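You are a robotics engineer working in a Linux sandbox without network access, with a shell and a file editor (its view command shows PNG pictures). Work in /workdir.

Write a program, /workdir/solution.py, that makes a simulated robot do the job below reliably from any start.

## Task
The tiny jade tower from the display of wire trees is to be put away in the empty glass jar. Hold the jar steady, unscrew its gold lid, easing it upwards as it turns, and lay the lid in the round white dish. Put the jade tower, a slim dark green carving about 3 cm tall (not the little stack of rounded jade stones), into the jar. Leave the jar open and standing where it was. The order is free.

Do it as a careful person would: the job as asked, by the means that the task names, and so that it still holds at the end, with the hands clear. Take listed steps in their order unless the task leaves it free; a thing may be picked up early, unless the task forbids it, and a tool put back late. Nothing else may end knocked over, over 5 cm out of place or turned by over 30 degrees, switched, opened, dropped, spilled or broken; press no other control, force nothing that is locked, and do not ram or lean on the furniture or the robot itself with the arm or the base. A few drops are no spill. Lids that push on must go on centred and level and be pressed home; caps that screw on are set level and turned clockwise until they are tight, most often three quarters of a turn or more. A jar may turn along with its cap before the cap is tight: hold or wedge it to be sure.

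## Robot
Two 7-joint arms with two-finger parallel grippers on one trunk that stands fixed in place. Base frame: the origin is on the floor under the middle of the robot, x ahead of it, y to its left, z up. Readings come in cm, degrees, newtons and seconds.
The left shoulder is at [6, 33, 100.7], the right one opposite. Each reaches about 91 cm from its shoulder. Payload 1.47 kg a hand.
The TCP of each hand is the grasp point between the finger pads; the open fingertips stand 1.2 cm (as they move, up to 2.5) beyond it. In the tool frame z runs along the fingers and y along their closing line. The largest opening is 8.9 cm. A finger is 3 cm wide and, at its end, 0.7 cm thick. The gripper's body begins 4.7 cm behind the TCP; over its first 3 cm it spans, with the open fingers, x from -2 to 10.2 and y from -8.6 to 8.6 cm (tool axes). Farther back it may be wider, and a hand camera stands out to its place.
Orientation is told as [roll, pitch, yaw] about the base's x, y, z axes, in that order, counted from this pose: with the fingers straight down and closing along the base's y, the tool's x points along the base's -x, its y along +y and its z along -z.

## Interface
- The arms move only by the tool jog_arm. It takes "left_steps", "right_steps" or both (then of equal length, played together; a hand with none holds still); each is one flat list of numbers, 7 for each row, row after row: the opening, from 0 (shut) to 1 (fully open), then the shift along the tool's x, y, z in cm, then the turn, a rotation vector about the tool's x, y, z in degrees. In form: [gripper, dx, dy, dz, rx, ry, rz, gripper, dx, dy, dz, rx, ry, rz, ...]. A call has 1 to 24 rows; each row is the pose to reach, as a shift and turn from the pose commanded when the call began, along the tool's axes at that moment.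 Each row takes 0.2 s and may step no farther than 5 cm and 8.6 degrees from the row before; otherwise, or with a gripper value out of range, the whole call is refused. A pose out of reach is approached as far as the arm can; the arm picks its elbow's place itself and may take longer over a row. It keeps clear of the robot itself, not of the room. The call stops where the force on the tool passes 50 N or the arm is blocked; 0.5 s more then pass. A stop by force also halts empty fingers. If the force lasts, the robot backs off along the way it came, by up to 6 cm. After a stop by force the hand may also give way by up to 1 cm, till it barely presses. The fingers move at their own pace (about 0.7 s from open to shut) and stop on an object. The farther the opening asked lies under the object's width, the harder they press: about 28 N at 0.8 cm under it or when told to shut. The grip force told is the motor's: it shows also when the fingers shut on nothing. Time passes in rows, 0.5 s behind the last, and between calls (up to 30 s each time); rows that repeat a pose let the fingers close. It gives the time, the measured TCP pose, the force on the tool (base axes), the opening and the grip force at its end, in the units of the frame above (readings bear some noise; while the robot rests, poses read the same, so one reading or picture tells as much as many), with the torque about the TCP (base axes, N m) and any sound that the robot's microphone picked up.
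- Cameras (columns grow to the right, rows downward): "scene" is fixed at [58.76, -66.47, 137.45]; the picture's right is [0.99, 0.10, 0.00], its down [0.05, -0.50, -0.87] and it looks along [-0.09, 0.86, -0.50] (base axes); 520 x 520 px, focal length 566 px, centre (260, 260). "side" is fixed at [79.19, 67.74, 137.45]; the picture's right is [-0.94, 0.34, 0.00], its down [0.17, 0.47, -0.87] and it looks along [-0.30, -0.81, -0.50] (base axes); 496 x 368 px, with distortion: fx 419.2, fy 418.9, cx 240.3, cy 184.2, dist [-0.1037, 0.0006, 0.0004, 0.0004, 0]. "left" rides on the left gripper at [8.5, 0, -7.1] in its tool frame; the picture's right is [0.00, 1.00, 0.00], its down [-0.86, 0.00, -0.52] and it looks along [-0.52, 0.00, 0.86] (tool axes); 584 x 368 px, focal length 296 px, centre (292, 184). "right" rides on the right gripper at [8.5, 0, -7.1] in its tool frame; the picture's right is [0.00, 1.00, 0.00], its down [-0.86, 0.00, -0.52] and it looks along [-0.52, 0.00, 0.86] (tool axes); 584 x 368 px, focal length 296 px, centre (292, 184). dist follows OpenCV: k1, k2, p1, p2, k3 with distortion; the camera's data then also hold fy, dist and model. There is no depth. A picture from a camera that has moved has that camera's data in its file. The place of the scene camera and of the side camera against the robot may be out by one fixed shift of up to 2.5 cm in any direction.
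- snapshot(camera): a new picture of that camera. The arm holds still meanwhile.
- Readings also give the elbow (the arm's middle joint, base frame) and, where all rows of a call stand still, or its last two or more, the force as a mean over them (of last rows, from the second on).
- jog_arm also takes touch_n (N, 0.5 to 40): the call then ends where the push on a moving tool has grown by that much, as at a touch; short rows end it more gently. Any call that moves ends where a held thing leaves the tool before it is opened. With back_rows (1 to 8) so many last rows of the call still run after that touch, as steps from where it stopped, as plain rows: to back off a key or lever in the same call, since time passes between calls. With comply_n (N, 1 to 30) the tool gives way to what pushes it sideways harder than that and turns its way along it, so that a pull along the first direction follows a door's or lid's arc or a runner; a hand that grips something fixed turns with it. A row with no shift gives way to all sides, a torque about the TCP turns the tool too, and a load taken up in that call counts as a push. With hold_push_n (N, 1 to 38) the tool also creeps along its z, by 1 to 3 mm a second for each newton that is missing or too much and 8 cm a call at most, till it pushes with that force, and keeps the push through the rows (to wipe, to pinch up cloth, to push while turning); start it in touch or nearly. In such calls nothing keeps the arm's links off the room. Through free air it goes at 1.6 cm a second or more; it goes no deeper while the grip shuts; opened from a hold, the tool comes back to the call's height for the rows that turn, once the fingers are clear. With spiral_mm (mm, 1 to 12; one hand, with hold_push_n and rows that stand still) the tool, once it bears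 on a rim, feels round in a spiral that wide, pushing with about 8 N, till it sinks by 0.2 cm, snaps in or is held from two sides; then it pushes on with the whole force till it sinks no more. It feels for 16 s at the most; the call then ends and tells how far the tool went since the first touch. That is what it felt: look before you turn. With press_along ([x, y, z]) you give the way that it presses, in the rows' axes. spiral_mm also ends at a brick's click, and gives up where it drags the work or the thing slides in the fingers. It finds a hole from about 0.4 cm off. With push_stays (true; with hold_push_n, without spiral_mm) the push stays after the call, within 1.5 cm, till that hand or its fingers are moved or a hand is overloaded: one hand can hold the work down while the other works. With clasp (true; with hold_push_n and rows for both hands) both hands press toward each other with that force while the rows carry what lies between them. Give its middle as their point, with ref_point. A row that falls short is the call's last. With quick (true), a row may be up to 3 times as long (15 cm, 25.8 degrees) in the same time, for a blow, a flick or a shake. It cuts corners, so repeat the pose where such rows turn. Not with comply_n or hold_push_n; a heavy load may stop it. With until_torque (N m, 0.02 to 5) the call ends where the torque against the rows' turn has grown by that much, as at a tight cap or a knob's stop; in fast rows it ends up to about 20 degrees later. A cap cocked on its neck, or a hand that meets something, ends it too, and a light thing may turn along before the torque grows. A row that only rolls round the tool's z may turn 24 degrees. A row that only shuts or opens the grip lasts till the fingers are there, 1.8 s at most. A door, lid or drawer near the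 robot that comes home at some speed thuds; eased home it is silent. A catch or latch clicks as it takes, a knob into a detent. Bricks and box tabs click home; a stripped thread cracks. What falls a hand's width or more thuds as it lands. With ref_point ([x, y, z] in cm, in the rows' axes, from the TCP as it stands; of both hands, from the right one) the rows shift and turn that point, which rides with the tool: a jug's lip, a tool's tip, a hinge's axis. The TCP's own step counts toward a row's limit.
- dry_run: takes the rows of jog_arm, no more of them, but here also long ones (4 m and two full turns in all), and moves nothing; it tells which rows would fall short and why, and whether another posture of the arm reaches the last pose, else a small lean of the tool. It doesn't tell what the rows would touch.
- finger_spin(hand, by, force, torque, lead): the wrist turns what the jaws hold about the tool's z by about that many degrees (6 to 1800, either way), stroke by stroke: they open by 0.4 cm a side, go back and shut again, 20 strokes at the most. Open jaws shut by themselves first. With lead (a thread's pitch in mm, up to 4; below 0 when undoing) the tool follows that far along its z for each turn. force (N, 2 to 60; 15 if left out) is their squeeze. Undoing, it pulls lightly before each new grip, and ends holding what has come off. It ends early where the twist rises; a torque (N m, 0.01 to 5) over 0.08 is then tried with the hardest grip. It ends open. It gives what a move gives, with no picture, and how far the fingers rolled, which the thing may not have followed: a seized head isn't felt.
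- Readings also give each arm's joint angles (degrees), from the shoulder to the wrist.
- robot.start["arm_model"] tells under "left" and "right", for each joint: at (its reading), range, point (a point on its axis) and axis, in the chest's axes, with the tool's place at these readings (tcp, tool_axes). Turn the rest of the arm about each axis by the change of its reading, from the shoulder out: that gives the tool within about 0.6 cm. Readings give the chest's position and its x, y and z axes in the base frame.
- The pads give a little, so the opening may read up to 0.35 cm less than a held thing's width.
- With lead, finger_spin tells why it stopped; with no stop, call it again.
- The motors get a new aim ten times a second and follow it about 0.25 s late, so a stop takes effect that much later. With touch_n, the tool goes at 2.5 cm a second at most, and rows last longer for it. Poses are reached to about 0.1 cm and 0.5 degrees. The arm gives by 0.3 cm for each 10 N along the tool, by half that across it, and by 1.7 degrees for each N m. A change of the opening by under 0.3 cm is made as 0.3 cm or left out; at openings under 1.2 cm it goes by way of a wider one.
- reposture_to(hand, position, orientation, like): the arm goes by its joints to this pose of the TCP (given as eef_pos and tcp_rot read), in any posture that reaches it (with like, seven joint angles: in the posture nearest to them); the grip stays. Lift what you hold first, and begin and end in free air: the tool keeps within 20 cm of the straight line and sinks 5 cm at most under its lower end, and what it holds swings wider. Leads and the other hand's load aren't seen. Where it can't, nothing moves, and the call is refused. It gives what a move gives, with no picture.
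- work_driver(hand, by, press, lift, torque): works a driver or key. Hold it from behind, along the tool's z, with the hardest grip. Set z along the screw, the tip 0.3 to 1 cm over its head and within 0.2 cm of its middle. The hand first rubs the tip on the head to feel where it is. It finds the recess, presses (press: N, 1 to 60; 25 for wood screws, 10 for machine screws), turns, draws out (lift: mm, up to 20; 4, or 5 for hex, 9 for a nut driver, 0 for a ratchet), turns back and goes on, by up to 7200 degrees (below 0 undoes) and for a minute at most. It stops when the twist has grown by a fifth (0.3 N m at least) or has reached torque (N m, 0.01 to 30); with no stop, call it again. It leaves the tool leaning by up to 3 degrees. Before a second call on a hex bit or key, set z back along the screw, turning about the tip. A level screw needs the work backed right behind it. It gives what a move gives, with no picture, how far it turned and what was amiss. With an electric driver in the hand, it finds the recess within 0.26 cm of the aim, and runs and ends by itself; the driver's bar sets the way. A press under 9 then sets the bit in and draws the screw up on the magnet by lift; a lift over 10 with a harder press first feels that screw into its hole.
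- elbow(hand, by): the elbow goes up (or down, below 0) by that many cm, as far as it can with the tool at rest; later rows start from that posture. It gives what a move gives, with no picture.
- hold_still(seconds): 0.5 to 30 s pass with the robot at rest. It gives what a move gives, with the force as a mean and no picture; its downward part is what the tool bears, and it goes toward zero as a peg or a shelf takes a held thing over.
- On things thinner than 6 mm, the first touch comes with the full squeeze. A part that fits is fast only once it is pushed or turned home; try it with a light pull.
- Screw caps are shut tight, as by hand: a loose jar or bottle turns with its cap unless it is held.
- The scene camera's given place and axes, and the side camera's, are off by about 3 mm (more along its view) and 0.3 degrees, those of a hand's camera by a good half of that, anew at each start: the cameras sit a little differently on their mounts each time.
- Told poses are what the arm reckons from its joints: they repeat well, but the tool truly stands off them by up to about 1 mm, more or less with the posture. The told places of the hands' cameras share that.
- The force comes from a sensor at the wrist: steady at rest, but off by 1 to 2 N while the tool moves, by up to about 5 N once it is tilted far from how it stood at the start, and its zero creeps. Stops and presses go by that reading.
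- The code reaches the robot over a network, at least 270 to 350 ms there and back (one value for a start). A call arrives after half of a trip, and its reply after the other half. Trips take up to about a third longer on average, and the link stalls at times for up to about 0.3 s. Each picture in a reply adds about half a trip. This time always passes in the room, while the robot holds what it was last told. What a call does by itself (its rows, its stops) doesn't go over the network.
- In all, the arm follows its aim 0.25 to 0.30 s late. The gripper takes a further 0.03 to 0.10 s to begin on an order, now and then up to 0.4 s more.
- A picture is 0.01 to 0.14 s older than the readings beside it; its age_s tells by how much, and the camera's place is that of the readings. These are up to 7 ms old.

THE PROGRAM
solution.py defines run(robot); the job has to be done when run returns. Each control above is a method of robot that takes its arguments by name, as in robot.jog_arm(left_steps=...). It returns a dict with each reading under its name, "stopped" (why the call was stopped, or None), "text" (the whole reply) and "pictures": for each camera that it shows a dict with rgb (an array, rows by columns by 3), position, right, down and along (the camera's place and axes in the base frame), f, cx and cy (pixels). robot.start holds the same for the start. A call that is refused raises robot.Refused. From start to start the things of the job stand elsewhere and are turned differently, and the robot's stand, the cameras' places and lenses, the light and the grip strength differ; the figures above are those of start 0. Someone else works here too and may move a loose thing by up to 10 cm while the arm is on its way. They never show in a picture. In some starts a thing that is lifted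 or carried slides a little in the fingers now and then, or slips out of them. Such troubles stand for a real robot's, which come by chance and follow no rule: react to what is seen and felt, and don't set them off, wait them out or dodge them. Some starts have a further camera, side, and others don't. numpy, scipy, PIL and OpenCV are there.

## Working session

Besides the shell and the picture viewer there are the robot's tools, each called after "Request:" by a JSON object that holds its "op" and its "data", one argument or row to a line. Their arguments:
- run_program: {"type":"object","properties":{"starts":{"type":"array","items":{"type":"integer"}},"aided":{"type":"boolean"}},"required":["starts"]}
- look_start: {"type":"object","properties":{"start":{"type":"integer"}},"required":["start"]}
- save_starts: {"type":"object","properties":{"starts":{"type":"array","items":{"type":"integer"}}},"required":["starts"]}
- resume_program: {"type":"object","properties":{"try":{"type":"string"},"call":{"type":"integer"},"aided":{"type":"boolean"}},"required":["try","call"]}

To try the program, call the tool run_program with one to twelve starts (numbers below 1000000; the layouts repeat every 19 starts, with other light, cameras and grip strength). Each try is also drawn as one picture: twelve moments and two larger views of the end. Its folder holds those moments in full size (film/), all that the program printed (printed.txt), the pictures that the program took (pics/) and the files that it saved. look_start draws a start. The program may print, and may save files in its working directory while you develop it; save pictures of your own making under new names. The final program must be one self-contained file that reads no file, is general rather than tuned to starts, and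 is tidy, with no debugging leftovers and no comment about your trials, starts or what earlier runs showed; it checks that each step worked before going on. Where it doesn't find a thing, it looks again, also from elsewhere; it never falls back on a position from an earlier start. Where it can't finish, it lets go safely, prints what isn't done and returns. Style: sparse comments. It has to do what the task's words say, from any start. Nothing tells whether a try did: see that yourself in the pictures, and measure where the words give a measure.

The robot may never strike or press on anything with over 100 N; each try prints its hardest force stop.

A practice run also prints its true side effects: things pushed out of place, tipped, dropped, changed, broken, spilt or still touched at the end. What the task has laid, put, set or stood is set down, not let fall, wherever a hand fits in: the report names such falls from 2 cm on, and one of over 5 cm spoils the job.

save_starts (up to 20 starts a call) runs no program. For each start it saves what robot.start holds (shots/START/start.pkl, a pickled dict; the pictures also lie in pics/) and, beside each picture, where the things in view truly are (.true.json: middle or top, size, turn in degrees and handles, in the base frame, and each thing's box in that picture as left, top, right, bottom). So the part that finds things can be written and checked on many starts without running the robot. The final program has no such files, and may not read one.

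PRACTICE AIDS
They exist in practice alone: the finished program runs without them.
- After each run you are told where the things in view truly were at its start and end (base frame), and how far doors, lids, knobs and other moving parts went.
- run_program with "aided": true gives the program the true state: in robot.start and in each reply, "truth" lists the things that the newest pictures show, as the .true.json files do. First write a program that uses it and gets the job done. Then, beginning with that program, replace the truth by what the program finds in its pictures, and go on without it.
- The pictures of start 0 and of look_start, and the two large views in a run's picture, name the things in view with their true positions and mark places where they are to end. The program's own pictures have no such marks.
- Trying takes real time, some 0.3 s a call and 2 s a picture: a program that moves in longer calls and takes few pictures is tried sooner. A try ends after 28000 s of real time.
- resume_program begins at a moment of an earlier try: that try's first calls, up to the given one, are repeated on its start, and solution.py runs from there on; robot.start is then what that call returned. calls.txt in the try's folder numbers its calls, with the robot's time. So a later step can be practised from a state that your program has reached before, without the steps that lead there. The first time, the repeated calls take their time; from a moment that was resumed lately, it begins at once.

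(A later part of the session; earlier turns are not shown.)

View /tmp/a.png

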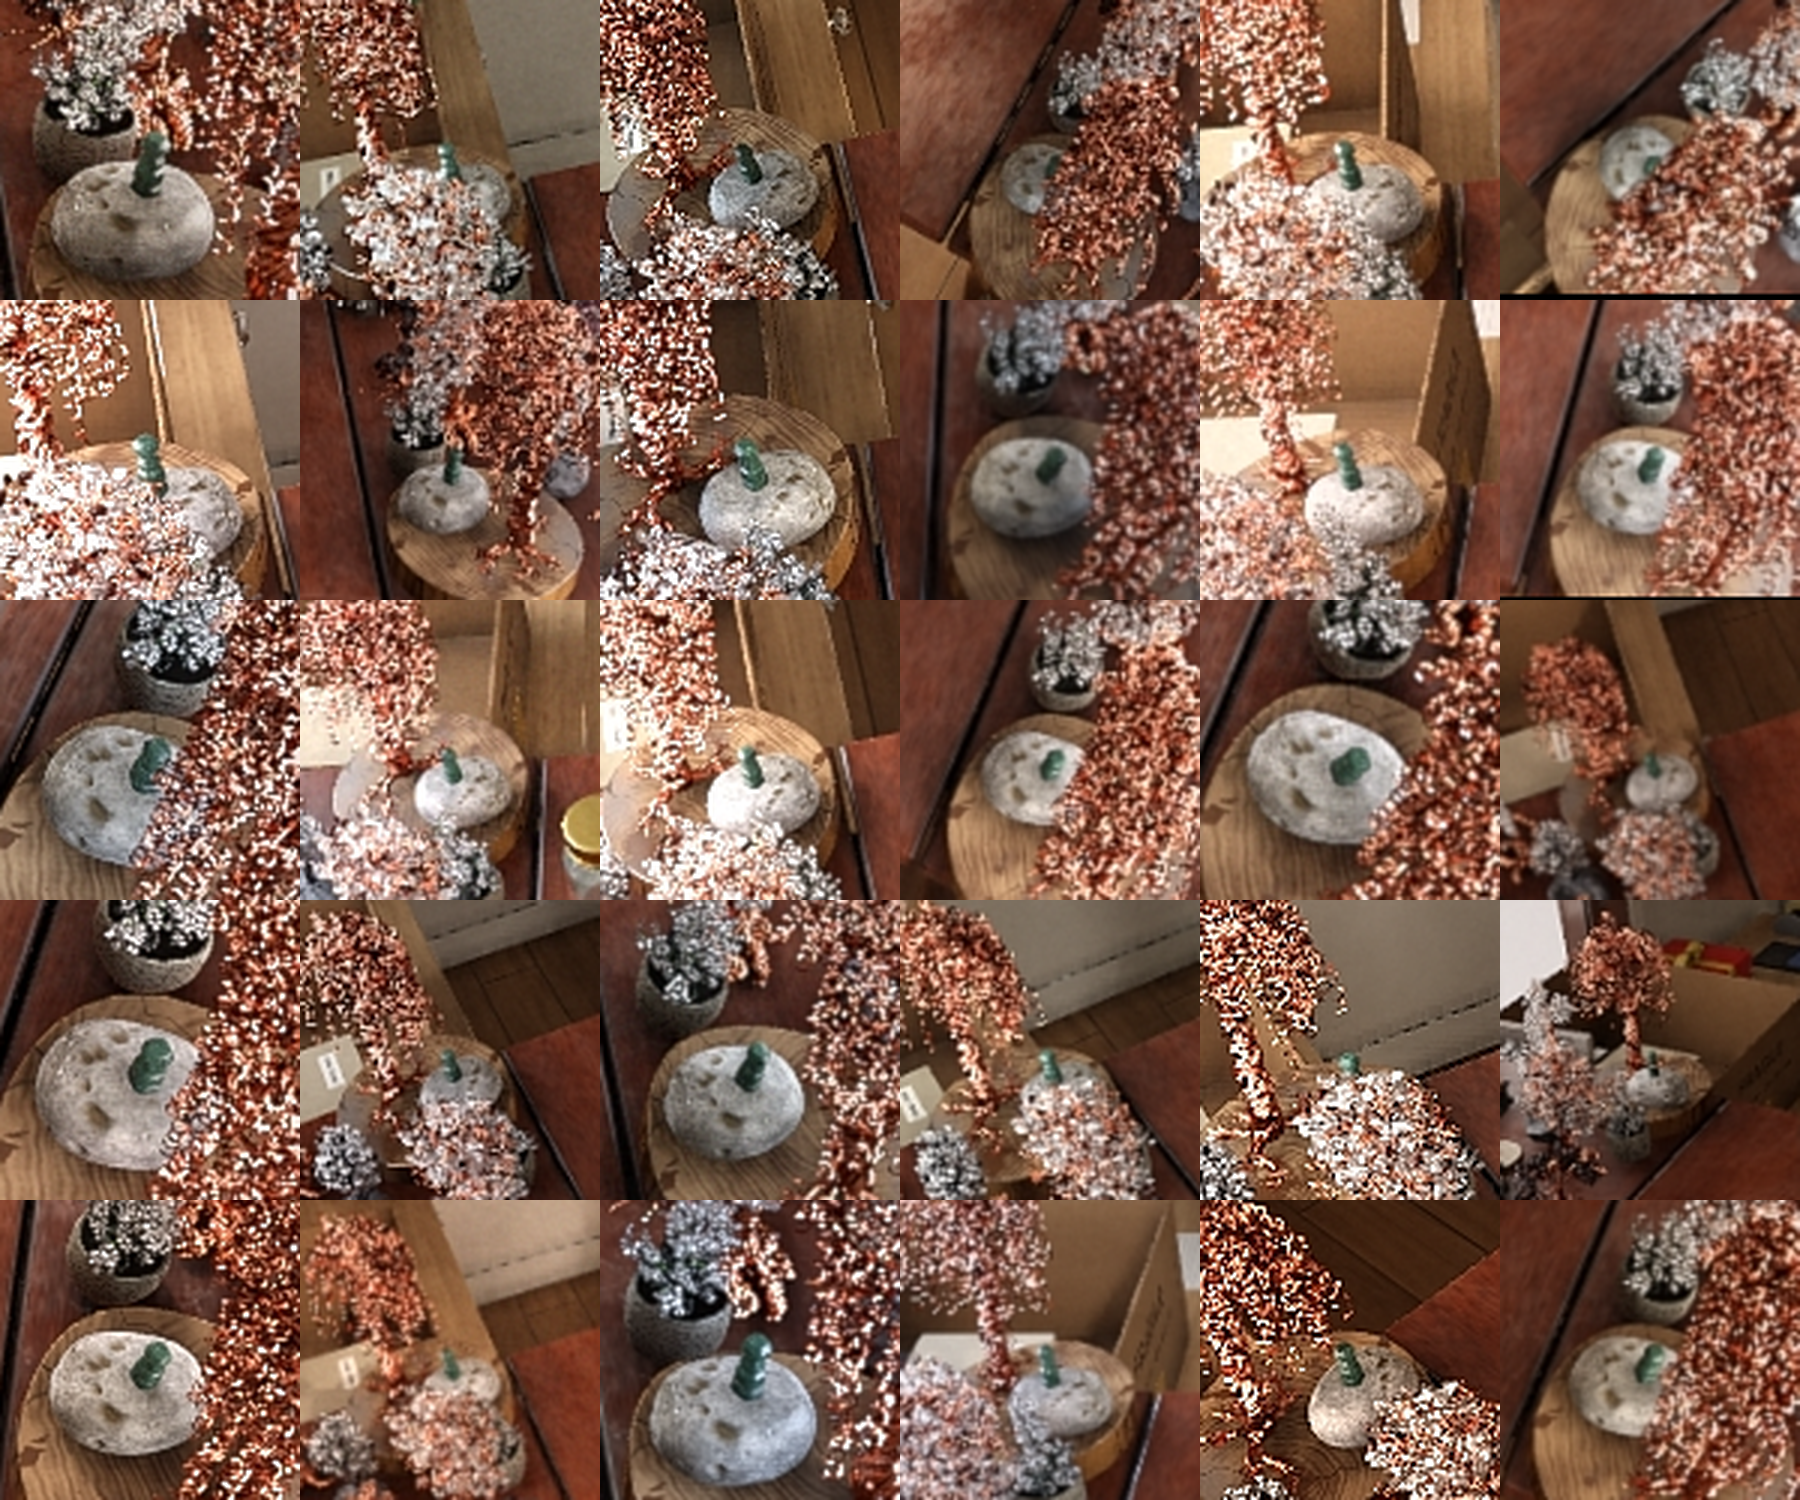

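View /tmp/b.png

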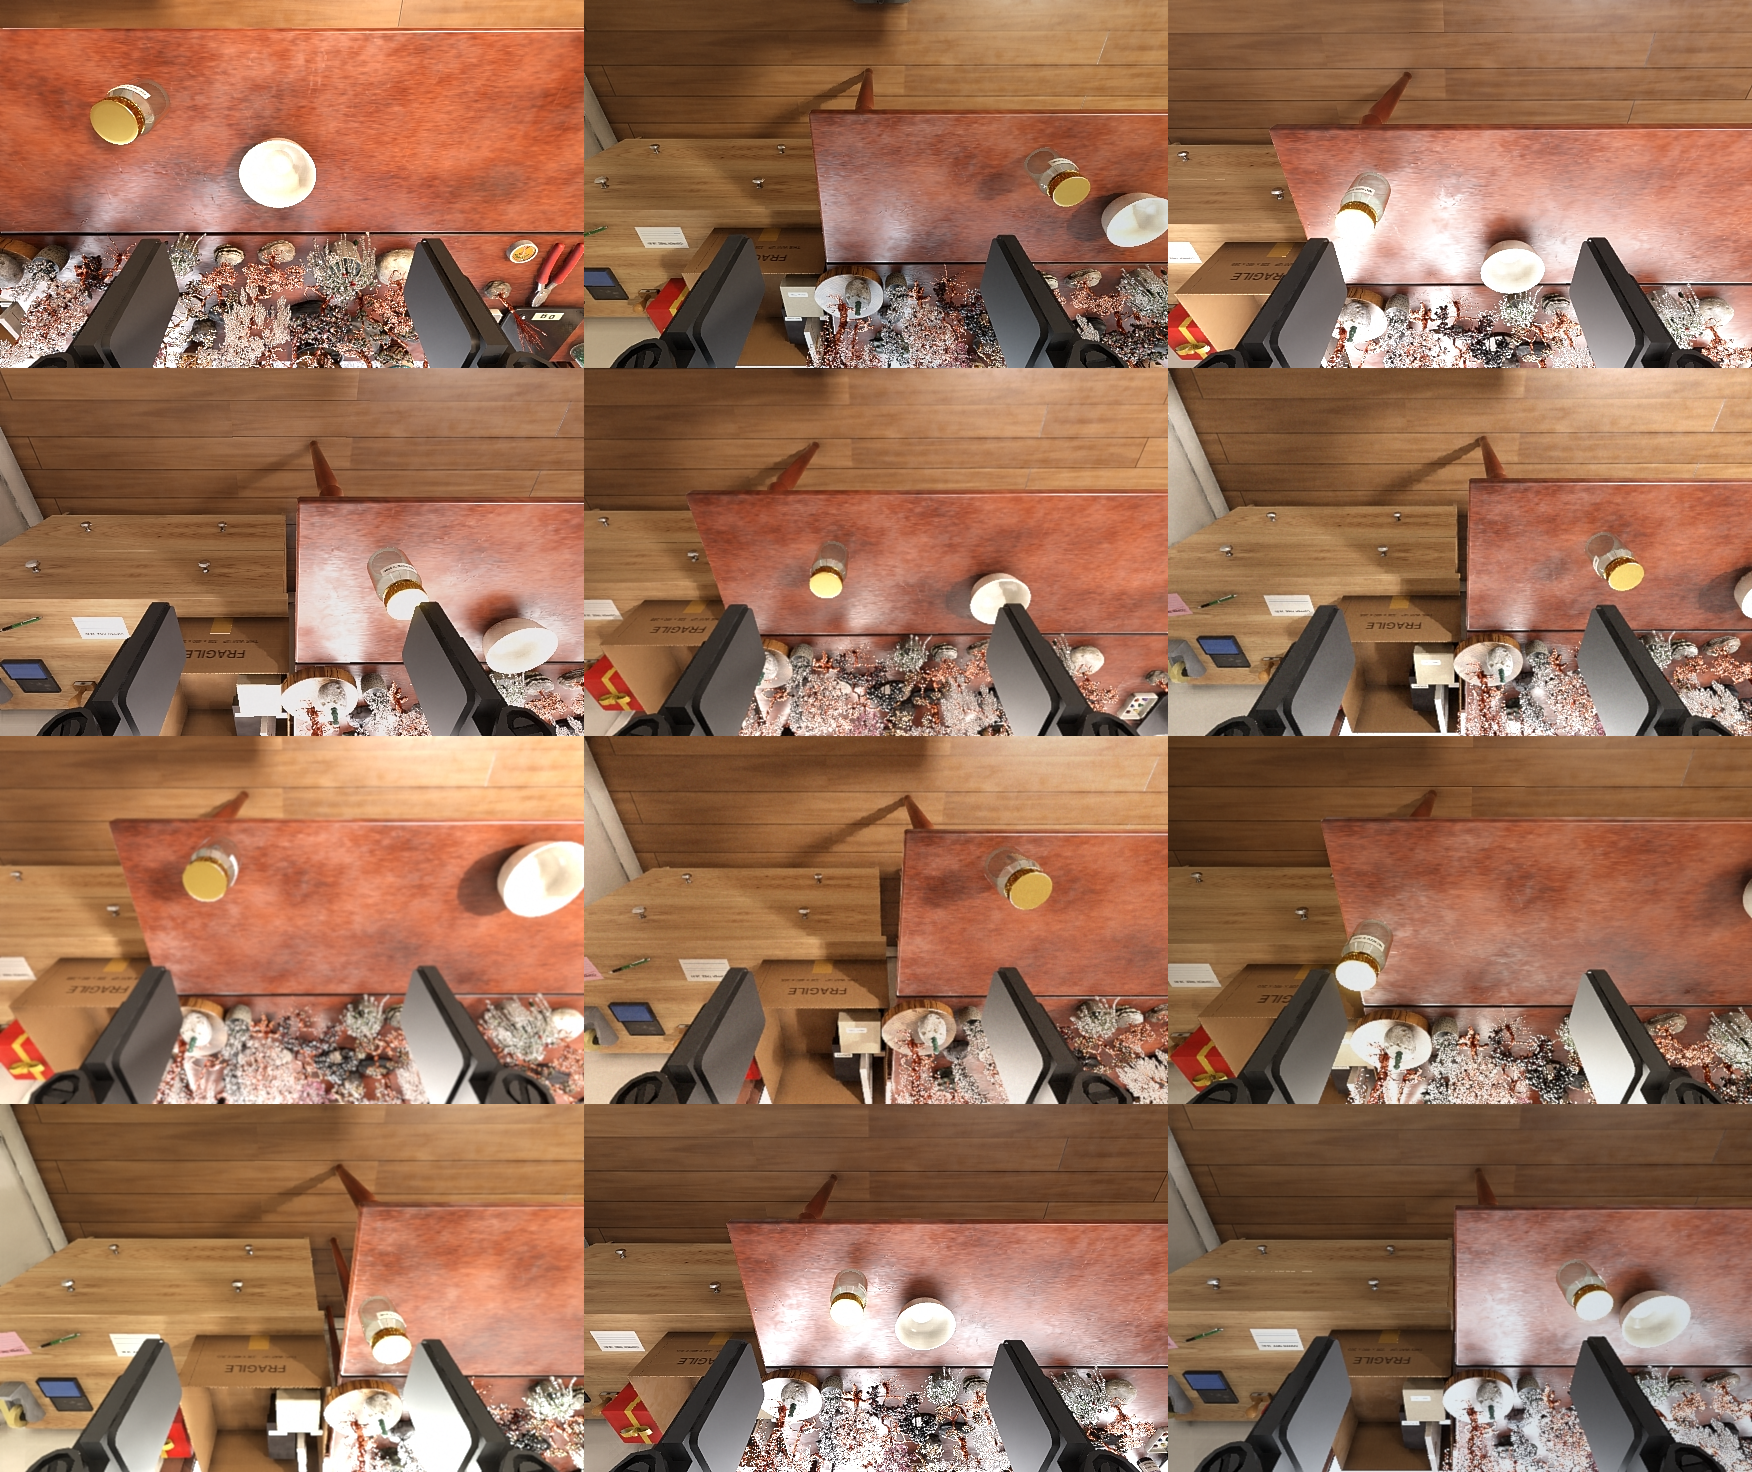

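```bash
mkdir -p /workdir/dev; cd /workdir; cat > dev/base.py <<'E'
import pickle, time
import numpy as np
from scipy.spatial.transform import Rotation as Rot, Slerp
R0=np.diag([-1.,1,-1])
def rot_of(rpy): return Rot.from_euler('xyz',rpy,degrees=True).as_matrix()@R0
def rpy_of(R): return Rot.from_matrix(R@R0).as_euler('xyz',degrees=True)
def unit(v):
    v=np.asarray(v,float); return v/np.linalg.norm(v)
def lean(head,tilt,roll=0):
    """tool z leans by tilt from straight down toward heading; roll 0 = camera on the under/back side"""
    return (Rot.from_euler('z',head,degrees=True)*Rot.from_euler('y',-tilt,degrees=True)*Rot.from_euler('z',roll,degrees=True)).as_matrix()@R0
class Bot:
    def __init__(s,robot):
        s.r=robot; s.last=robot.start; s.grip={h:min(1,robot.start[h+'_finger_gap']/8.89) for h in('left','right')}; s.n=0; s.log=[]
    def pose(s,h): return np.array(s.last[h+'_eef_pos']),rot_of(s.last[h+'_tcp_rot'])
    def call(s,name,**k):
        r=getattr(s.r,name)(**k)
        if 'left_eef_pos' in r: s.last=r
        return r
    def show(s,tag=''):
        r=s.last
        print(tag,'t',r['time_s'],'stop',r['stopped'])
        for h in('left','right'):
            print('   ',h,r[h+'_eef_pos'],r[h+'_tcp_rot'],'F',r[h+'_contact_force'],'T',r[h+'_torque'],'gap',r[h+'_finger_gap'],r[h+'_gripper_force'],'q',r[h+'_joint angles'])
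    def path(s,h,way,step=4,turn=8):
        p,R=s.pose(h); out=[]
        for q,S in way:
            q=np.array(q,float)
            rv=Rot.from_matrix(R.T@S).as_rotvec()
            n=max(1,int(np.ceil(max(np.linalg.norm(q-p)/step,np.degrees(np.linalg.norm(rv))/turn))))
            for i in range(1,n+1): out.append((p+(q-p)*i/n,R@Rot.from_rotvec(rv*i/n).as_matrix()))
            p,R=q,S
        return out
    def rows(s,h,poses):
        p,R=s.pose(h); o=[]
        for q,S in poses: o+= [s.grip[h],*(R.T@(q-p)),*Rot.from_matrix(R.T@S).as_rotvec(degrees=True)]
        return [float(x) for x in o]
    def go(s,h,*way,grip=None,step=4,turn=8,**k):
        if grip is not None: s.grip[h]=grip
        P=s.path(h,way,step,turn)
        while P:
            r=s.call('jog_arm',**{h+'_steps':s.rows(h,P[:24])},**k); P=P[24:]
            if r['stopped']: break
        return r
    def set_grip(s,h,g):
        s.grip[h]=g
        return s.call('jog_arm',**{h+'_steps':[g,0,0,0,0,0,0]*2})
    def snap(s,cam,tag=''):
        r=s.call('snapshot',camera=cam)
        s.log.append((tag,cam,r['pictures'][cam],{k:v for k,v in r.items() if k!='pictures'}))
        return r['pictures'][cam]
    def save(s): pickle.dump(s.log,open('log.pkl','wb'))
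    def truth(s):
        return {t['name']:t for t in s.last.get('truth',[])}
E
cat > dev/e1.py <<'E'
def run(robot):
    b=Bot(robot)
    print(robot.start.keys()); print(robot.start.get('truth'))
    r=b.go('left',([45,16,105],lean(0,0)))
    print(r.keys(), r['pictures'].keys()); print(r['text'])
    # right camera looks along +y at left hand
    r=b.go('right',([40,-22,112],lean(0,0,0)))
    print(b.call('dry_run',right_steps=b.rows('right',[(np.array([42,-12,112.]),lean(90,59))]))['text'])
    r=b.go('right',([42,-12,112],lean(90,59))); b.show('r')
    for roll in (0,45,90):
        b.go('left',([45,16,105],lean(0,0,roll)),grip=1); b.show('l')
        b.snap('right',f'roll{roll} open')
        if roll!=45:
          for g in (0.6,0.15):
            b.set_grip('left',g); b.snap('right',f'roll{roll} g{g}')
    b.snap('scene'); b.snap('left')
    b.save()
E
cat dev/base.py dev/e1.py > solution.py
```

```text
(no output)
```

Request:
{"op": "run_program", "data": {
  "starts": [0],
  "aided": true
}}

```text
start 0: the program ran to its end; ended at 23 s after 20 calls; force stops 0; side effects: none; picture: runs/002_start0/film.png
truly, at the start (base frame, cm): empty bead jar middle [61.3, -8.2, 82.6], turned 67.0 degrees; bead dish middle [61.8, 18.7, 80.6], turned -165.0 degrees; jade carving middle [77.0, -5.8, 85.4], turned -90.0 degrees; lid of the empty bead jar middle [61.3, -8.2, 86.9], turned 67.0 degrees
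truly, at the end (base frame, cm): empty bead jar middle [61.3, -8.2, 82.6], turned 67.0 degrees; bead dish middle [61.8, 18.7, 80.6], turned -165.0 degrees; jade carving middle [77.0, -5.8, 85.4], turned -90.0 degrees; lid of the empty bead jar middle [61.3, -8.2, 86.9], turned 67.0 degrees; garnet chip tree middle [76.2, 15.9, 82.1], turned -90.0 degrees; small bead plant middle [74.2, 26.5, 81.5], turned -90.0 degrees; amber chip tree middle [79.4, 8.1, 86.2], turned -90.0 degrees; bead lavender pot middle [75.7, 2.3, 83.3], turned -90.0 degrees; black chip tree middle [82.6, 21.3, 83.8], turned -90.0 degrees; little copper tree middle [76.1, 34.7, 82.0], turned -90.0 degrees; white pitted pebble middle [76.8, -5.9, 82.2], turned -90.0 degrees
ht_tcp_rot', 'right_contact_force', 'right_torque', 'right_finger_gap', 'right_gripper_force', 'right_joint angles', 'right_elbow', "left joints allow a turn about the tool's z of", 'chest position', 'chest axes', 'truth', 'pictures']) dict_keys([])
time_s: 1.4
left_eef_pos: [45.04, 16.04, 105.05]
left_tcp_rot: [-0.1, 0.0, 0.0]
left_contact_force: [0.2, -0.3, 0.1]
left_torque: [0.05, 0.01, -0.01]
left_finger_gap: 8.89
left_gripper_force: 0.0
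left_joint angles: [39.9, -10.9, -14.9, 114.4, -2.8, 76.1, -154.1]
left_elbow: [6.4, 34.39, 130.4]
right_eef_pos: [33.67, -19.95, 117.69]
right_tcp_rot: [0.0, -0.1, 0.1]
right_contact_force: [0.1, -0.1, 0.0]
right_torque: [0.01, 0.01, 0.0]
right_finger_gap: 8.89
right_gripper_force: 0.1
right_joint angles: [67.3, -33.8, -25.5, 108.4, -14.2, 102.3, -137.5]
right_elbow: [3.3, -45.3, 127.68]
left joints allow a turn about the tool's z of: [20.0, -330.0]
chest position: [0.0, -0.01, 100.67]
chest axes: [[1.0, 0.0, -0.0001], [0.0, 1.0, 0.0], [0.0001, 0.0, 1.0]]
right hand would fall short: row 1 (row 1: joint 2, 7 at its end (1 is at the shoulder); short by 1.4 cm and 15.0 degrees; another posture of the arm reaches the last pose)
r t 6.4 stop None
    left [45.0, 16.1, 104.99] [0.0, -0.1, 0.0] F [-0.2, 0.0, 0.1] T [0.01, -0.02, -0.01] gap 8.89 0.2 q [39.8, -11.0, -14.8, 114.7, -2.9, 75.9, -154.0]
    right [41.69, -13.32, 112.06] [9.6, -51.4, 69.9] F [-0.4, -0.7, 1.3] T [-0.14, -0.02, -0.04] gap 8.89 0.0 q [130.6, -116.0, -36.6, 131.3, -70.6, 94.3, -175.3]
l t 7.5 stop None
    left [44.99, 15.9, 105.01] [0.0, -0.1, 0.0] F [-0.2, 0.1, -0.2] T [-0.01, -0.02, 0.0] gap 8.89 0.1 q [39.9, -10.9, -14.7, 114.6, -2.9, 75.9, -153.9]
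    right [41.68, -13.3, 112.14] [9.5, -51.3, 69.8] F [-0.1, -1.2, 1.3] T [-0.1, 0.0, -0.01] gap 8.89 0.1 q [130.6, -115.7, -36.6, 131.1, -70.5, 94.2, -175.2]
l t 14.4 stop None
    left [45.02, 15.98, 104.96] [0.0, 0.2, 45.0] F [-0.1, -0.1, 0.0] T [0.02, -0.03, 0.0] gap 8.86 0.0 q [35.5, -10.5, -11.0, 114.4, -1.9, 76.1, -109.8]
    right [41.69, -13.3, 112.14] [9.5, -51.3, 69.8] F [0.0, -1.2, 1.5] T [-0.12, 0.02, 0.02] gap 8.89 0.0 q [130.6, -115.7, -36.6, 131.2, -70.5, 94.2, -175.2]
l t 16.9 stop None
    left [44.95, 16.04, 105.0] [0.1, 0.0, 90.1] F [0.0, 0.0, 0.0] T [0.0, 0.0, 0.0] gap 8.86 0.1 q [31.4, -10.5, -7.2, 114.4, -1.3, 76.1, -65.2]
    right [41.67, -13.3, 112.14] [9.5, -51.3, 69.8] F [-0.1, -1.0, 1.4] T [-0.12, 0.0, -0.01] gap 8.89 0.1 q [130.6, -115.7, -36.6, 131.2, -70.5, 94.2, -175.2]
```

```bash
cd /workdir; ls -R runs/002_start0 | head -50; cat runs/002_start0/calls.txt | cut -c1-200; head -c 1500 runs/002_start0/printed.txt
cat > dev/mont.py <<'E'
import sys
from PIL import Image
def mont(files,out,cols=3,scale=1):
    ims=[Image.open(f).convert('RGB') if isinstance(f,str) else (Image.fromarray(f) if not isinstance(f,Image.Image) else f) for f in files]
    ims=[i.resize((int(i.width*scale),int(i.height*scale)),Image.LANCZOS) for i in ims]
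    w=max(i.width for i in ims);h=max(i.height for i in ims)
    W=Image.new('RGB',(w*cols,h*((len(ims)+cols-1)//cols)))
    for j,im in enumerate(ims): W.paste(im,((j%cols)*w,(j//cols)*h))
    W.save(out)
if __name__=='__main__': mont(sys.argv[4:],sys.argv[1],int(sys.argv[2]),float(sys.argv[3]))
E
python3 dev/mont.py /tmp/a.png 3 1 runs/002_start0/pics/0[0-9][1-9]*.png
```

```text
runs/002_start0:
calls.txt
film
film.png
log.pkl
pics
printed.txt
solution.py

runs/002_start0/film:
00_0s.png
01_0s.png
02_6s.png
03_6s.png
04_12s.png
05_12s.png
06_17s.png
07_17s.png
08_22s.png
09_22s.png
10_23s.png
11_23s.png

runs/002_start0/pics:
000_left.json
000_left.png
000_right.json
000_right.png
000_scene.json
000_scene.png
000_side.json
000_side.png
007_right.json
007_right.png
009_right.json
009_right.png
012_right.json
012_right.png
014_right.json
014_right.png
017_right.json
017_right.png
019_right.json
019_right.png
021_right.json
021_right.png
022_scene.json
022_scene.png
023_left.json
023_left.png
1 1.4 s jog_arm
2 2.8 s jog_arm
3 3.1 s dry_run
4 6.4 s jog_arm
5 7.5 s jog_arm
6 7.8 s snapshot
7 9.6 s jog_arm
8 10.0 s snapshot
9 11.8 s jog_arm
10 12.1 s snapshot
11 14.4 s jog_arm
12 14.7 s snapshot
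13 16.9 s jog_arm
14 17.2 s snapshot
15 19.1 s jog_arm
16 19.4 s snapshot
17 21.3 s jog_arm
18 21.6 s snapshot
19 22.1 s snapshot
20 22.6 s snapshot
dict_keys(['stopped', 'text', 'time_s', 'left_eef_pos', 'left_tcp_rot', 'left_contact_force', 'left_torque', 'left_finger_gap', 'left_gripper_force', 'left_joint angles', 'left_elbow', 'right_eef_pos', 'right_tcp_rot', 'right_contact_force', 'right_torque', 'right_finger_gap', 'right_gripper_force', 'right_joint angles', 'right_elbow', 'chest position', 'chest axes', 'truth', 'pictures', 'arm_model'])
[{'name': 'empty bead jar', 'centre': [61.3, -8.2, 82.6], 'size': [6.2, 6.2, 9.3], 'yaw': 67.0, 'tilt': 0, 'foot_top_z': [78.0, 87.3]}, {'name': 'bead dish', 'centre': [61.8, 18.7, 80.6], 'size': [11.0, 10.7, 5.1], 'yaw': -165.0, 'tilt': 0, 'foot_top_z': [78.0, 83.1]}, {'name': 'jade carving', 'centre': [77.0, -5.8, 85.4], 'size': [1.4, 1.4, 3.2], 'yaw': -90.0, 'tilt': 0, 'foot_top_z': [83.8, 87.0]}, {'name': 'lid of the empty bead jar', 'centre': [61.3, -8.2, 86.9], 'size': [5.3, 5.2, 1.5], 'yaw': 67.0, 'tilt': 0, 'foot_top_z': [86.1, 87.6]}]
dict_keys(['stopped', 'text', 'time_s', 'left_eef_pos', 'left_tcp_rot', 'left_contact_force', 'left_torque', 'left_finger_gap', 'left_gripper_force', 'left_joint angles', 'left_elbow', 'right_eef_pos', 'right_tcp_rot', 'right_contact_force', 'right_torque', 'right_finger_gap', 'right_gripper_force', 'right_joint angles', 'right_elbow', "left joints allow a turn about the tool's z of", 'chest position', 'chest axes', 'truth', 'pictures']) dict_keys([])
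time_s: 1.4
left_eef_pos: [45.04, 16.04, 105.05]
left_tcp_rot: [-0.1, 0.0, 0.0]
left_cont
```

View /tmp/a.png

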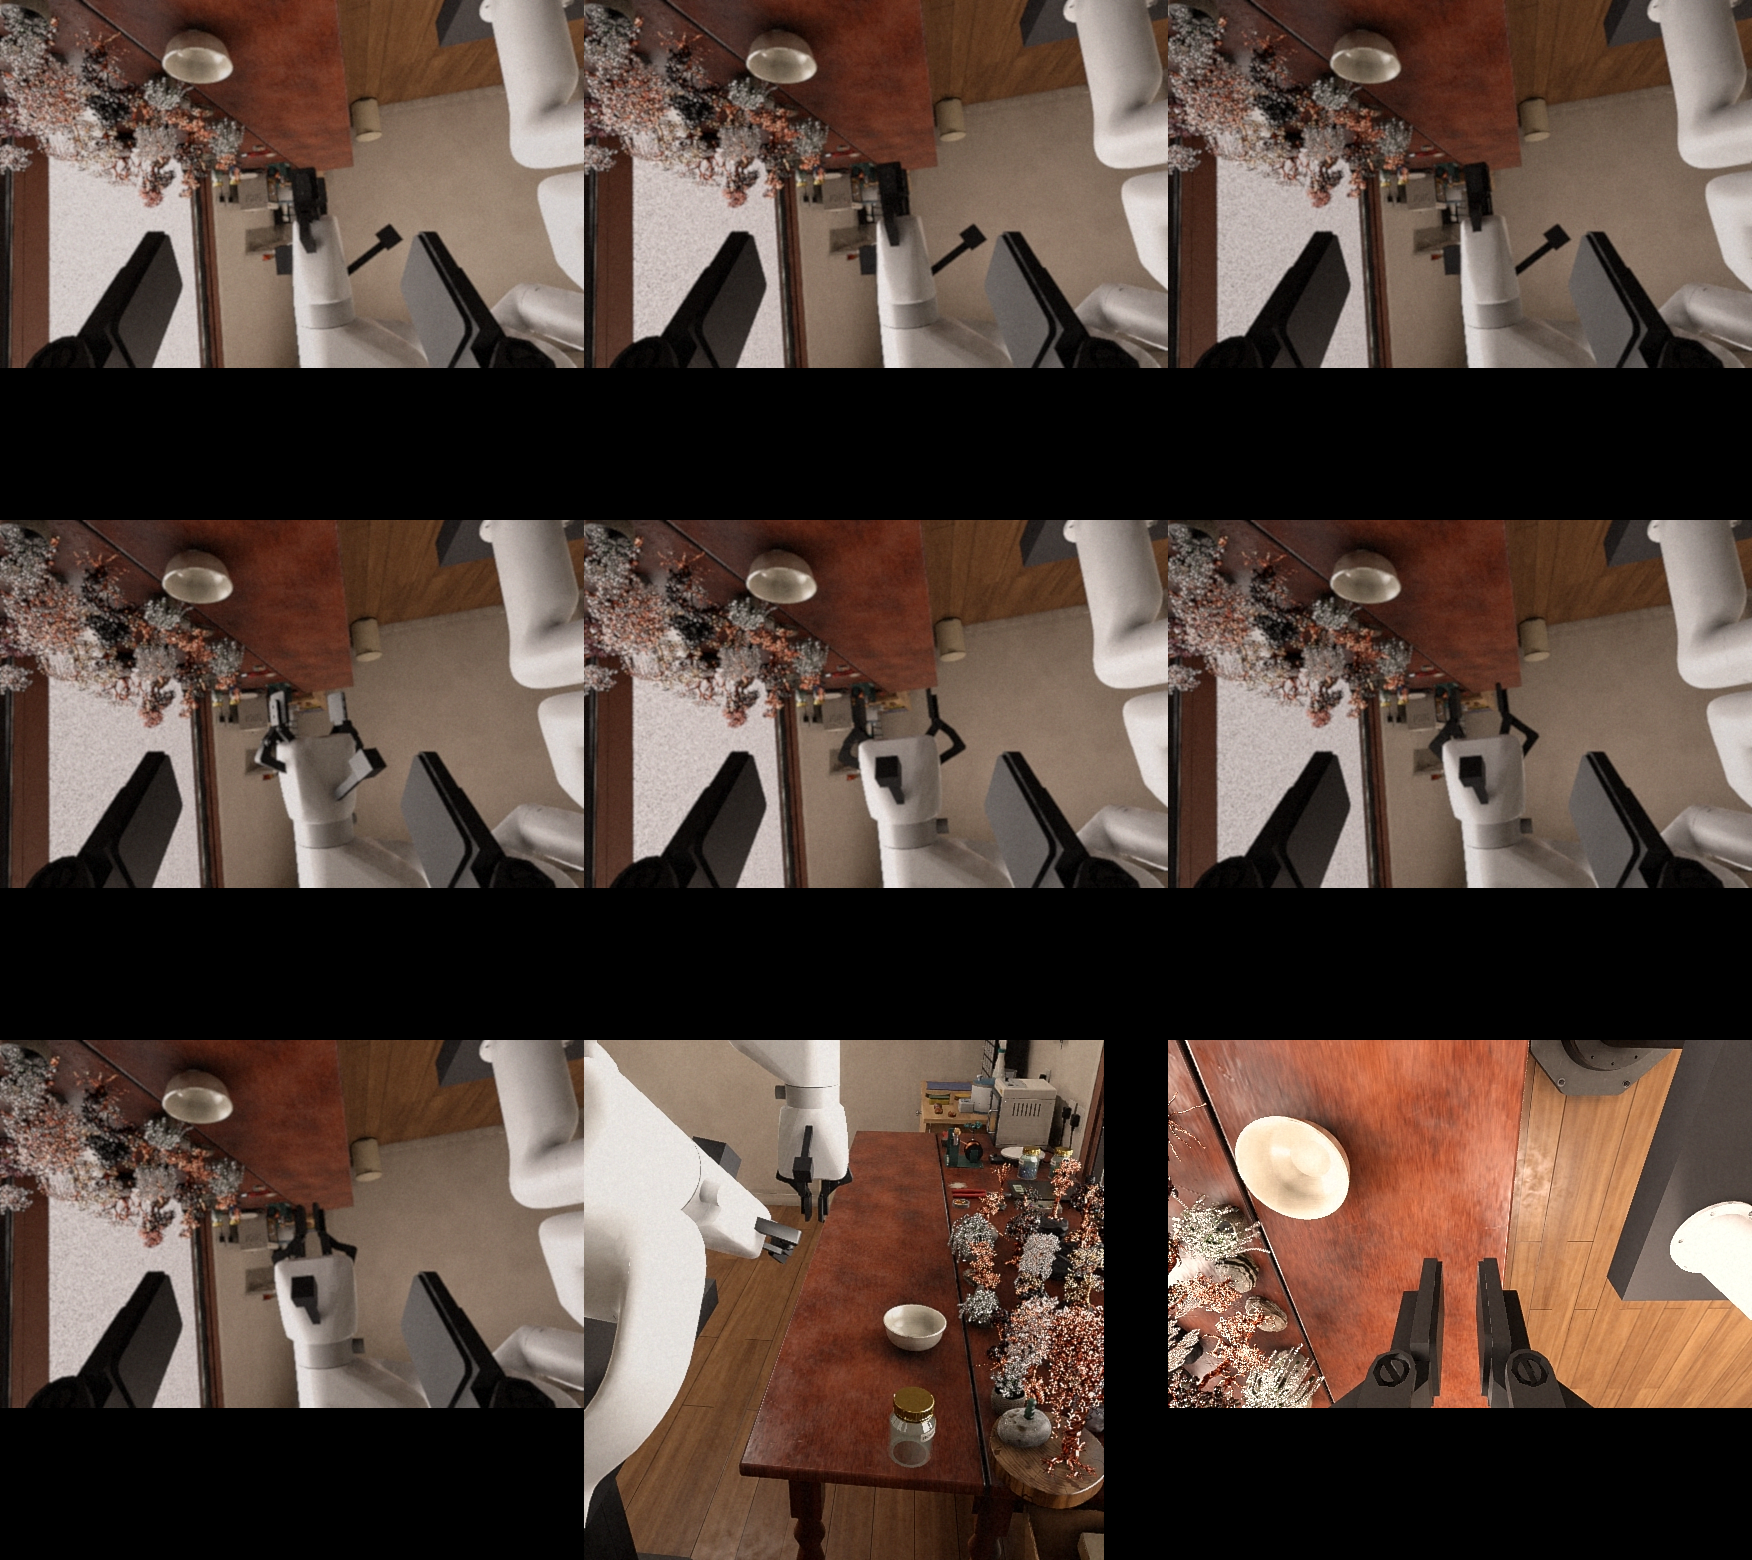

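```bash
cd /workdir; cat > dev/vis.py <<'E'
import numpy as np, cv2, pickle, sys
sys.path.insert(0,'/workdir/dev')
from base import *
from mont import mont
def proj(c,P):
    d=np.asarray(P,float)-c['position']
    z=d@c['along']; x=d@c['right']/z; y=d@c['down']/z
    if 'dist' in c:
        k1,k2,p1,p2,k3=c['dist']; r=x*x+y*y; s=1+k1*r+k2*r*r+k3*r**3
        x,y=x*s+2*p1*x*y+p2*(r+2*x*x), y*s+p1*(r+2*y*y)+2*p2*x*y
    return np.stack([c['f']*x+c['cx'],c.get('fy',c['f'])*y+c['cy']],-1)
def rect(c,o,a,b,ra,rb,s=25,gain=1,grid=1,gamma=1):
    A,B=np.meshgrid(np.arange(ra[0],ra[1],1/s),np.arange(rb[0],rb[1],1/s))
    uv=(proj(c,o+A[...,None]*a+B[...,None]*b)-0.5).astype(np.float32)
    im=cv2.remap(c['rgb'],uv[...,0],uv[...,1],cv2.INTER_CUBIC)
    im=np.clip(255*(im/255.)**gamma*gain,0,255).astype(np.uint8)
    if grid:
        ov=im.copy()
        for v in np.arange(np.ceil(ra[0]/grid)*grid,ra[1],grid):
            x=int((v-ra[0])*s); cv2.line(ov,(x,0),(x,9999),(0,255,255) if v%5==0 else (0,120,255),1)
        for v in np.arange(np.ceil(rb[0]/grid)*grid,rb[1],grid):
            y=int((v-rb[0])*s); cv2.line(ov,(0,y),(9999,y),(0,255,255) if v%5==0 else (0,120,255),1)
        im=cv2.addWeighted(im,.7,ov,.3,0)
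        for v in np.arange(np.ceil(ra[0]/5)*5,ra[1],5): cv2.putText(im,'%d'%v,(int((v-ra[0])*s),12),0,.5,(0,255,0),1)
        for v in np.arange(np.ceil(rb[0]/5)*5,rb[1],5): cv2.putText(im,'%d'%v,(0,int((v-rb[0])*s)),0,.5,(0,255,0),1)
    return im
E
python3 - <<'E'
import sys; sys.path.insert(0,'dev')
from vis import *
L=pickle.load(open('runs/002_start0/log.pkl','rb'))
o=[]
for tag,cam,c,r in L:
    if cam!='right' or '45' in tag: continue
    p=np.array(r['left_eef_pos']);R=rot_of(r['left_tcp_rot'])
    print(tag,R.T@(c['position']-p),r['left_finger_gap'])
    o.append(rect(c,p,R[:,0] if 'roll0' in tag else R[:,1],R[:,2],(-11,12),(-20,4),gamma=.55))
mont(o,'/tmp/a.png',3)
E
```

```text
Traceback (most recent call last):
  File "<stdin>", line 7, in <module>
KeyError: 'left_eef_pos'
```

View /tmp/a.png

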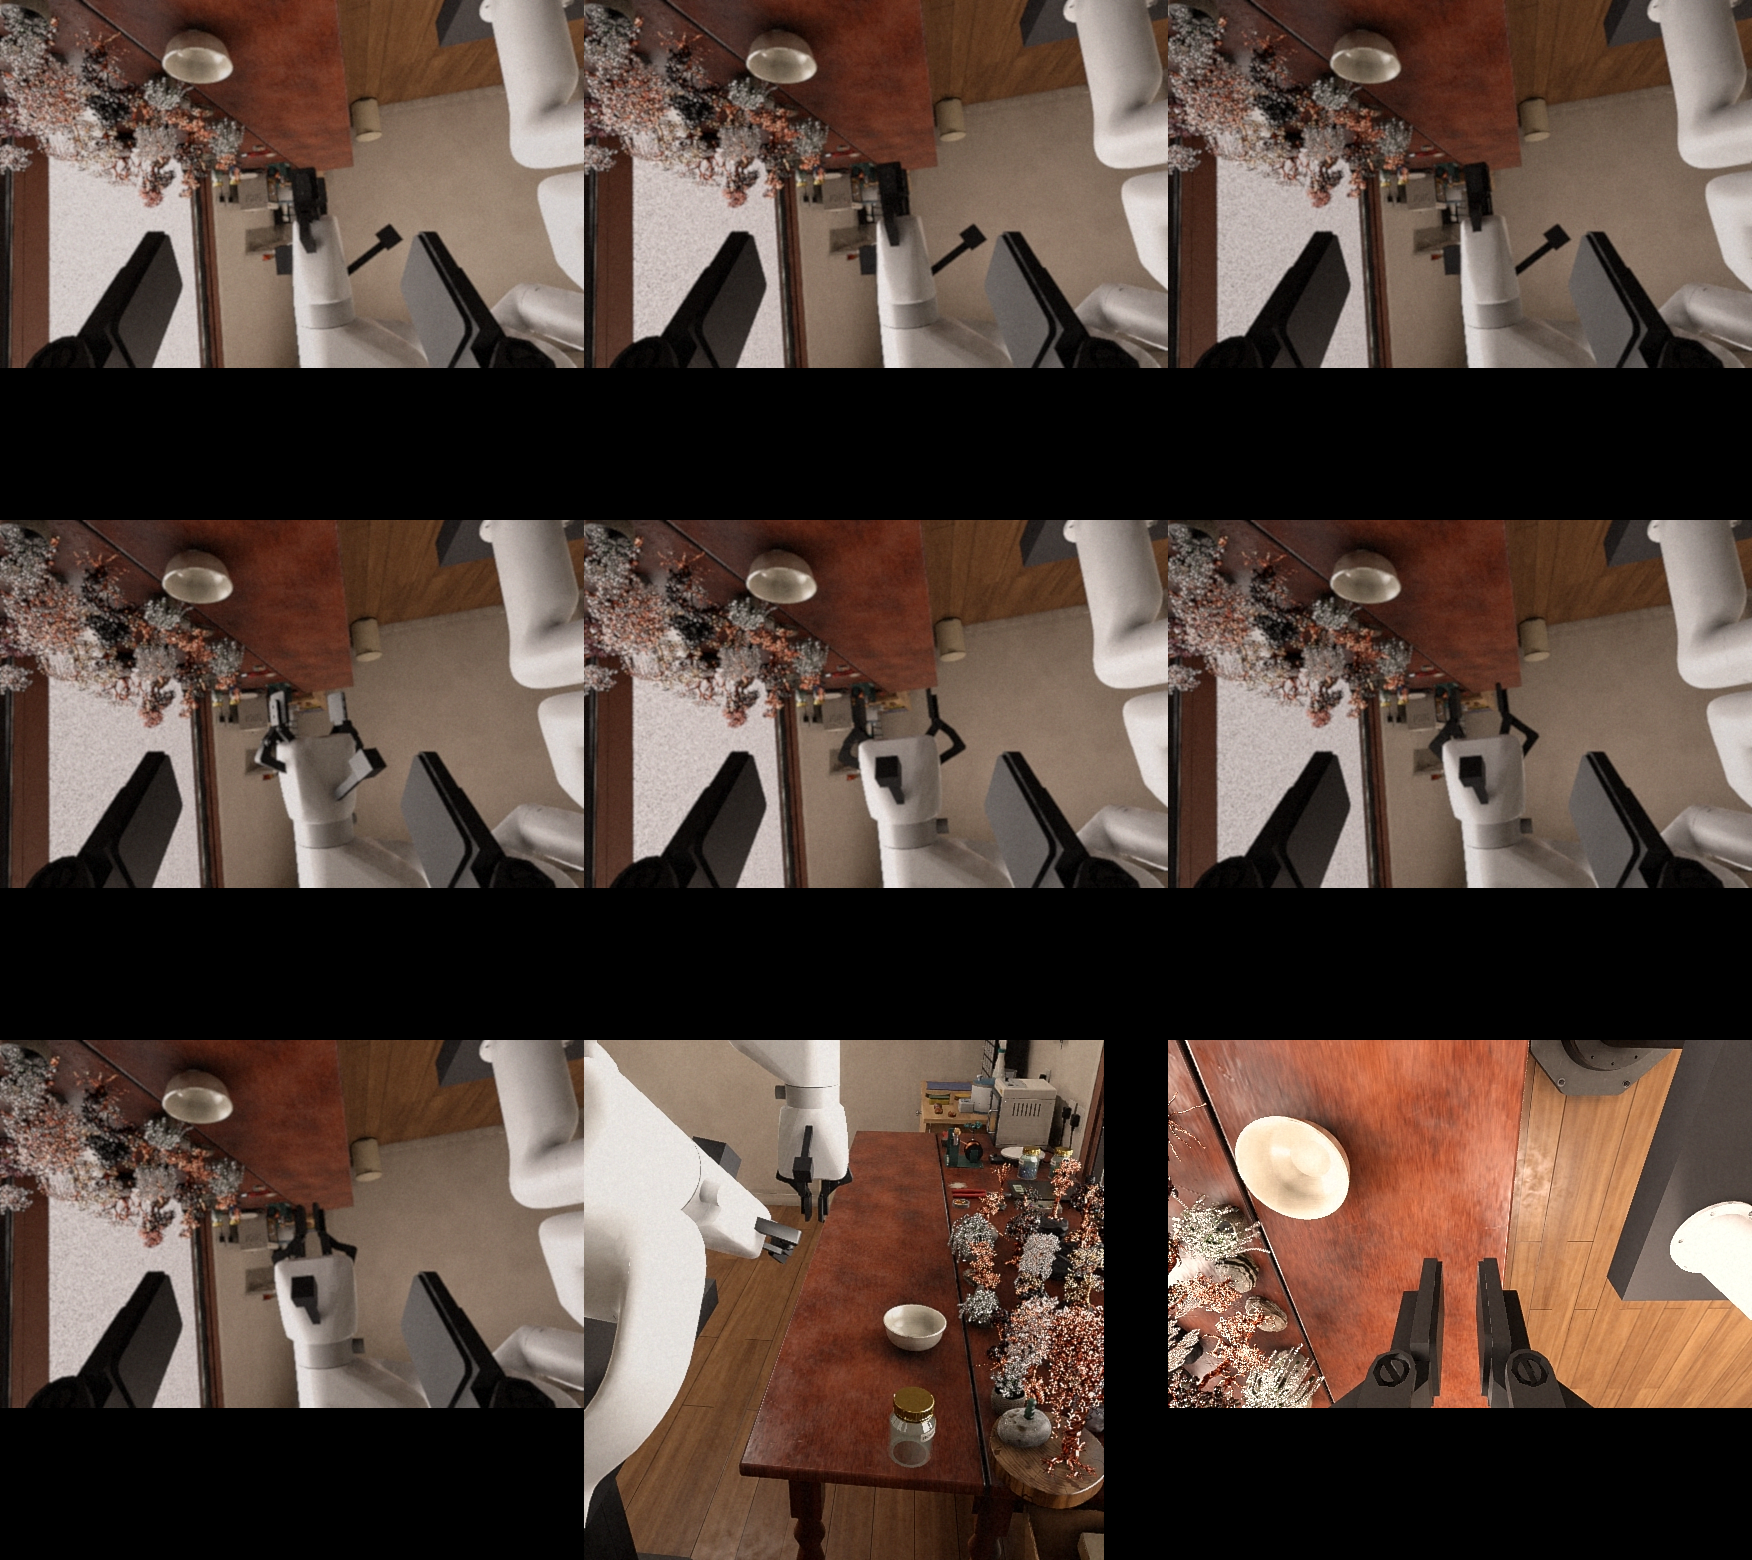

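```bash
cd /workdir; sed -i "s/s.log.append((tag,cam,r\['pictures'\]\[cam\],{k:v for k,v in r.items() if k!='pictures'}))/s.log.append((tag,cam,r['pictures'][cam],{k:v for k,v in {**s.last,**r}.items() if k!='pictures'}))/" dev/base.py
python3 - <<'E'
import sys; sys.path.insert(0,'dev')
from vis import *
L=pickle.load(open('runs/002_start0/log.pkl','rb'))
print(L[0][3])
o=[]
for tag,cam,c,r in L:
    if cam!='right' or '45' in tag: continue
    p=np.array([45,16,105.]);R=lean(0,0,0 if 'roll0' in tag else 90)
    print(tag,R.T@(c['position']-p))
    o.append(rect(c,p,R[:,0] if 'roll0' in tag else R[:,1],R[:,2],(-11,12),(-20,4),gamma=.55))
mont(o,'/tmp/c.png',3)
E
```

```text
{'stopped': None, 'text': 'taken', 'taken': '', 'truth': [{'name': 'empty bead jar', 'centre': [61.3, -8.2, 82.6], 'size': [6.2, 6.2, 9.3], 'yaw': 67.0, 'tilt': 0, 'foot_top_z': [78.0, 87.3]}, {'name': 'bead dish', 'centre': [61.8, 18.7, 80.6], 'size': [11.0, 10.7, 5.1], 'yaw': -165.0, 'tilt': 0, 'foot_top_z': [78.0, 83.1]}, {'name': 'jade carving', 'centre': [77.0, -5.8, 85.4], 'size': [1.4, 1.4, 3.2], 'yaw': -90.0, 'tilt': 0, 'foot_top_z': [83.8, 87.0]}, {'name': 'lid of the empty bead jar', 'centre': [61.3, -8.2, 86.9], 'size': [5.3, 5.2, 1.5], 'yaw': 67.0, 'tilt': 0, 'foot_top_z': [86.1, 87.6]}, {'name': 'garnet chip tree', 'centre': [76.2, 15.9, 82.1], 'size': [12.0, 9.2, 8.6], 'yaw': -90.0, 'tilt': 0, 'foot_top_z': [77.8, 86.4]}, {'name': 'small bead plant', 'centre': [74.2, 26.5, 81.5], 'size': [10.1, 7.7, 7.0], 'yaw': -90.0, 'tilt': 0, 'foot_top_z': [78.0, 85.0]}, {'name': 'amber chip tree', 'centre': [79.4, 8.1, 86.2], 'size': [10.5, 8.3, 17.0], 'yaw': -90.0, 'tilt': 0, 'foot_top_z': [77.7, 94.8]}, {'name': 'bead lavender pot', 'centre': [75.7, 2.3, 83.3], 'size': [5.6, 5.4, 10.7], 'yaw': -90.0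, 'tilt': 0, 'foot_top_z': [78.0, 88.7]}, {'name': 'black chip tree', 'centre': [82.6, 21.3, 83.8], 'size': [8.8, 6.2, 11.7], 'yaw': -90.0, 'tilt': 0, 'foot_top_z': [77.9, 89.6]}, {'name': 'little copper tree', 'centre': [76.1, 34.7, 82.0], 'size': [7.3, 5.9, 7.9], 'yaw': -90.0, 'tilt': 0, 'foot_top_z': [78.0, 85.9]}, {'name': 'white pitted pebble', 'centre': [76.8, -5.9, 82.2], 'size': [5.7, 7.1, 3.2], 'yaw': -90.0, 'tilt': 0, 'foot_top_z': [80.6, 83.8]}]}
roll0 open [  5.97 -39.8   -5.04]
roll0 g0.6 [  5.97 -39.8   -5.03]
roll0 g0.15 [  5.97 -39.8   -5.03]
roll90 open [39.8   5.97 -5.03]
roll90 g0.6 [39.8   5.97 -5.03]
roll90 g0.15 [39.8   5.97 -5.03]
```

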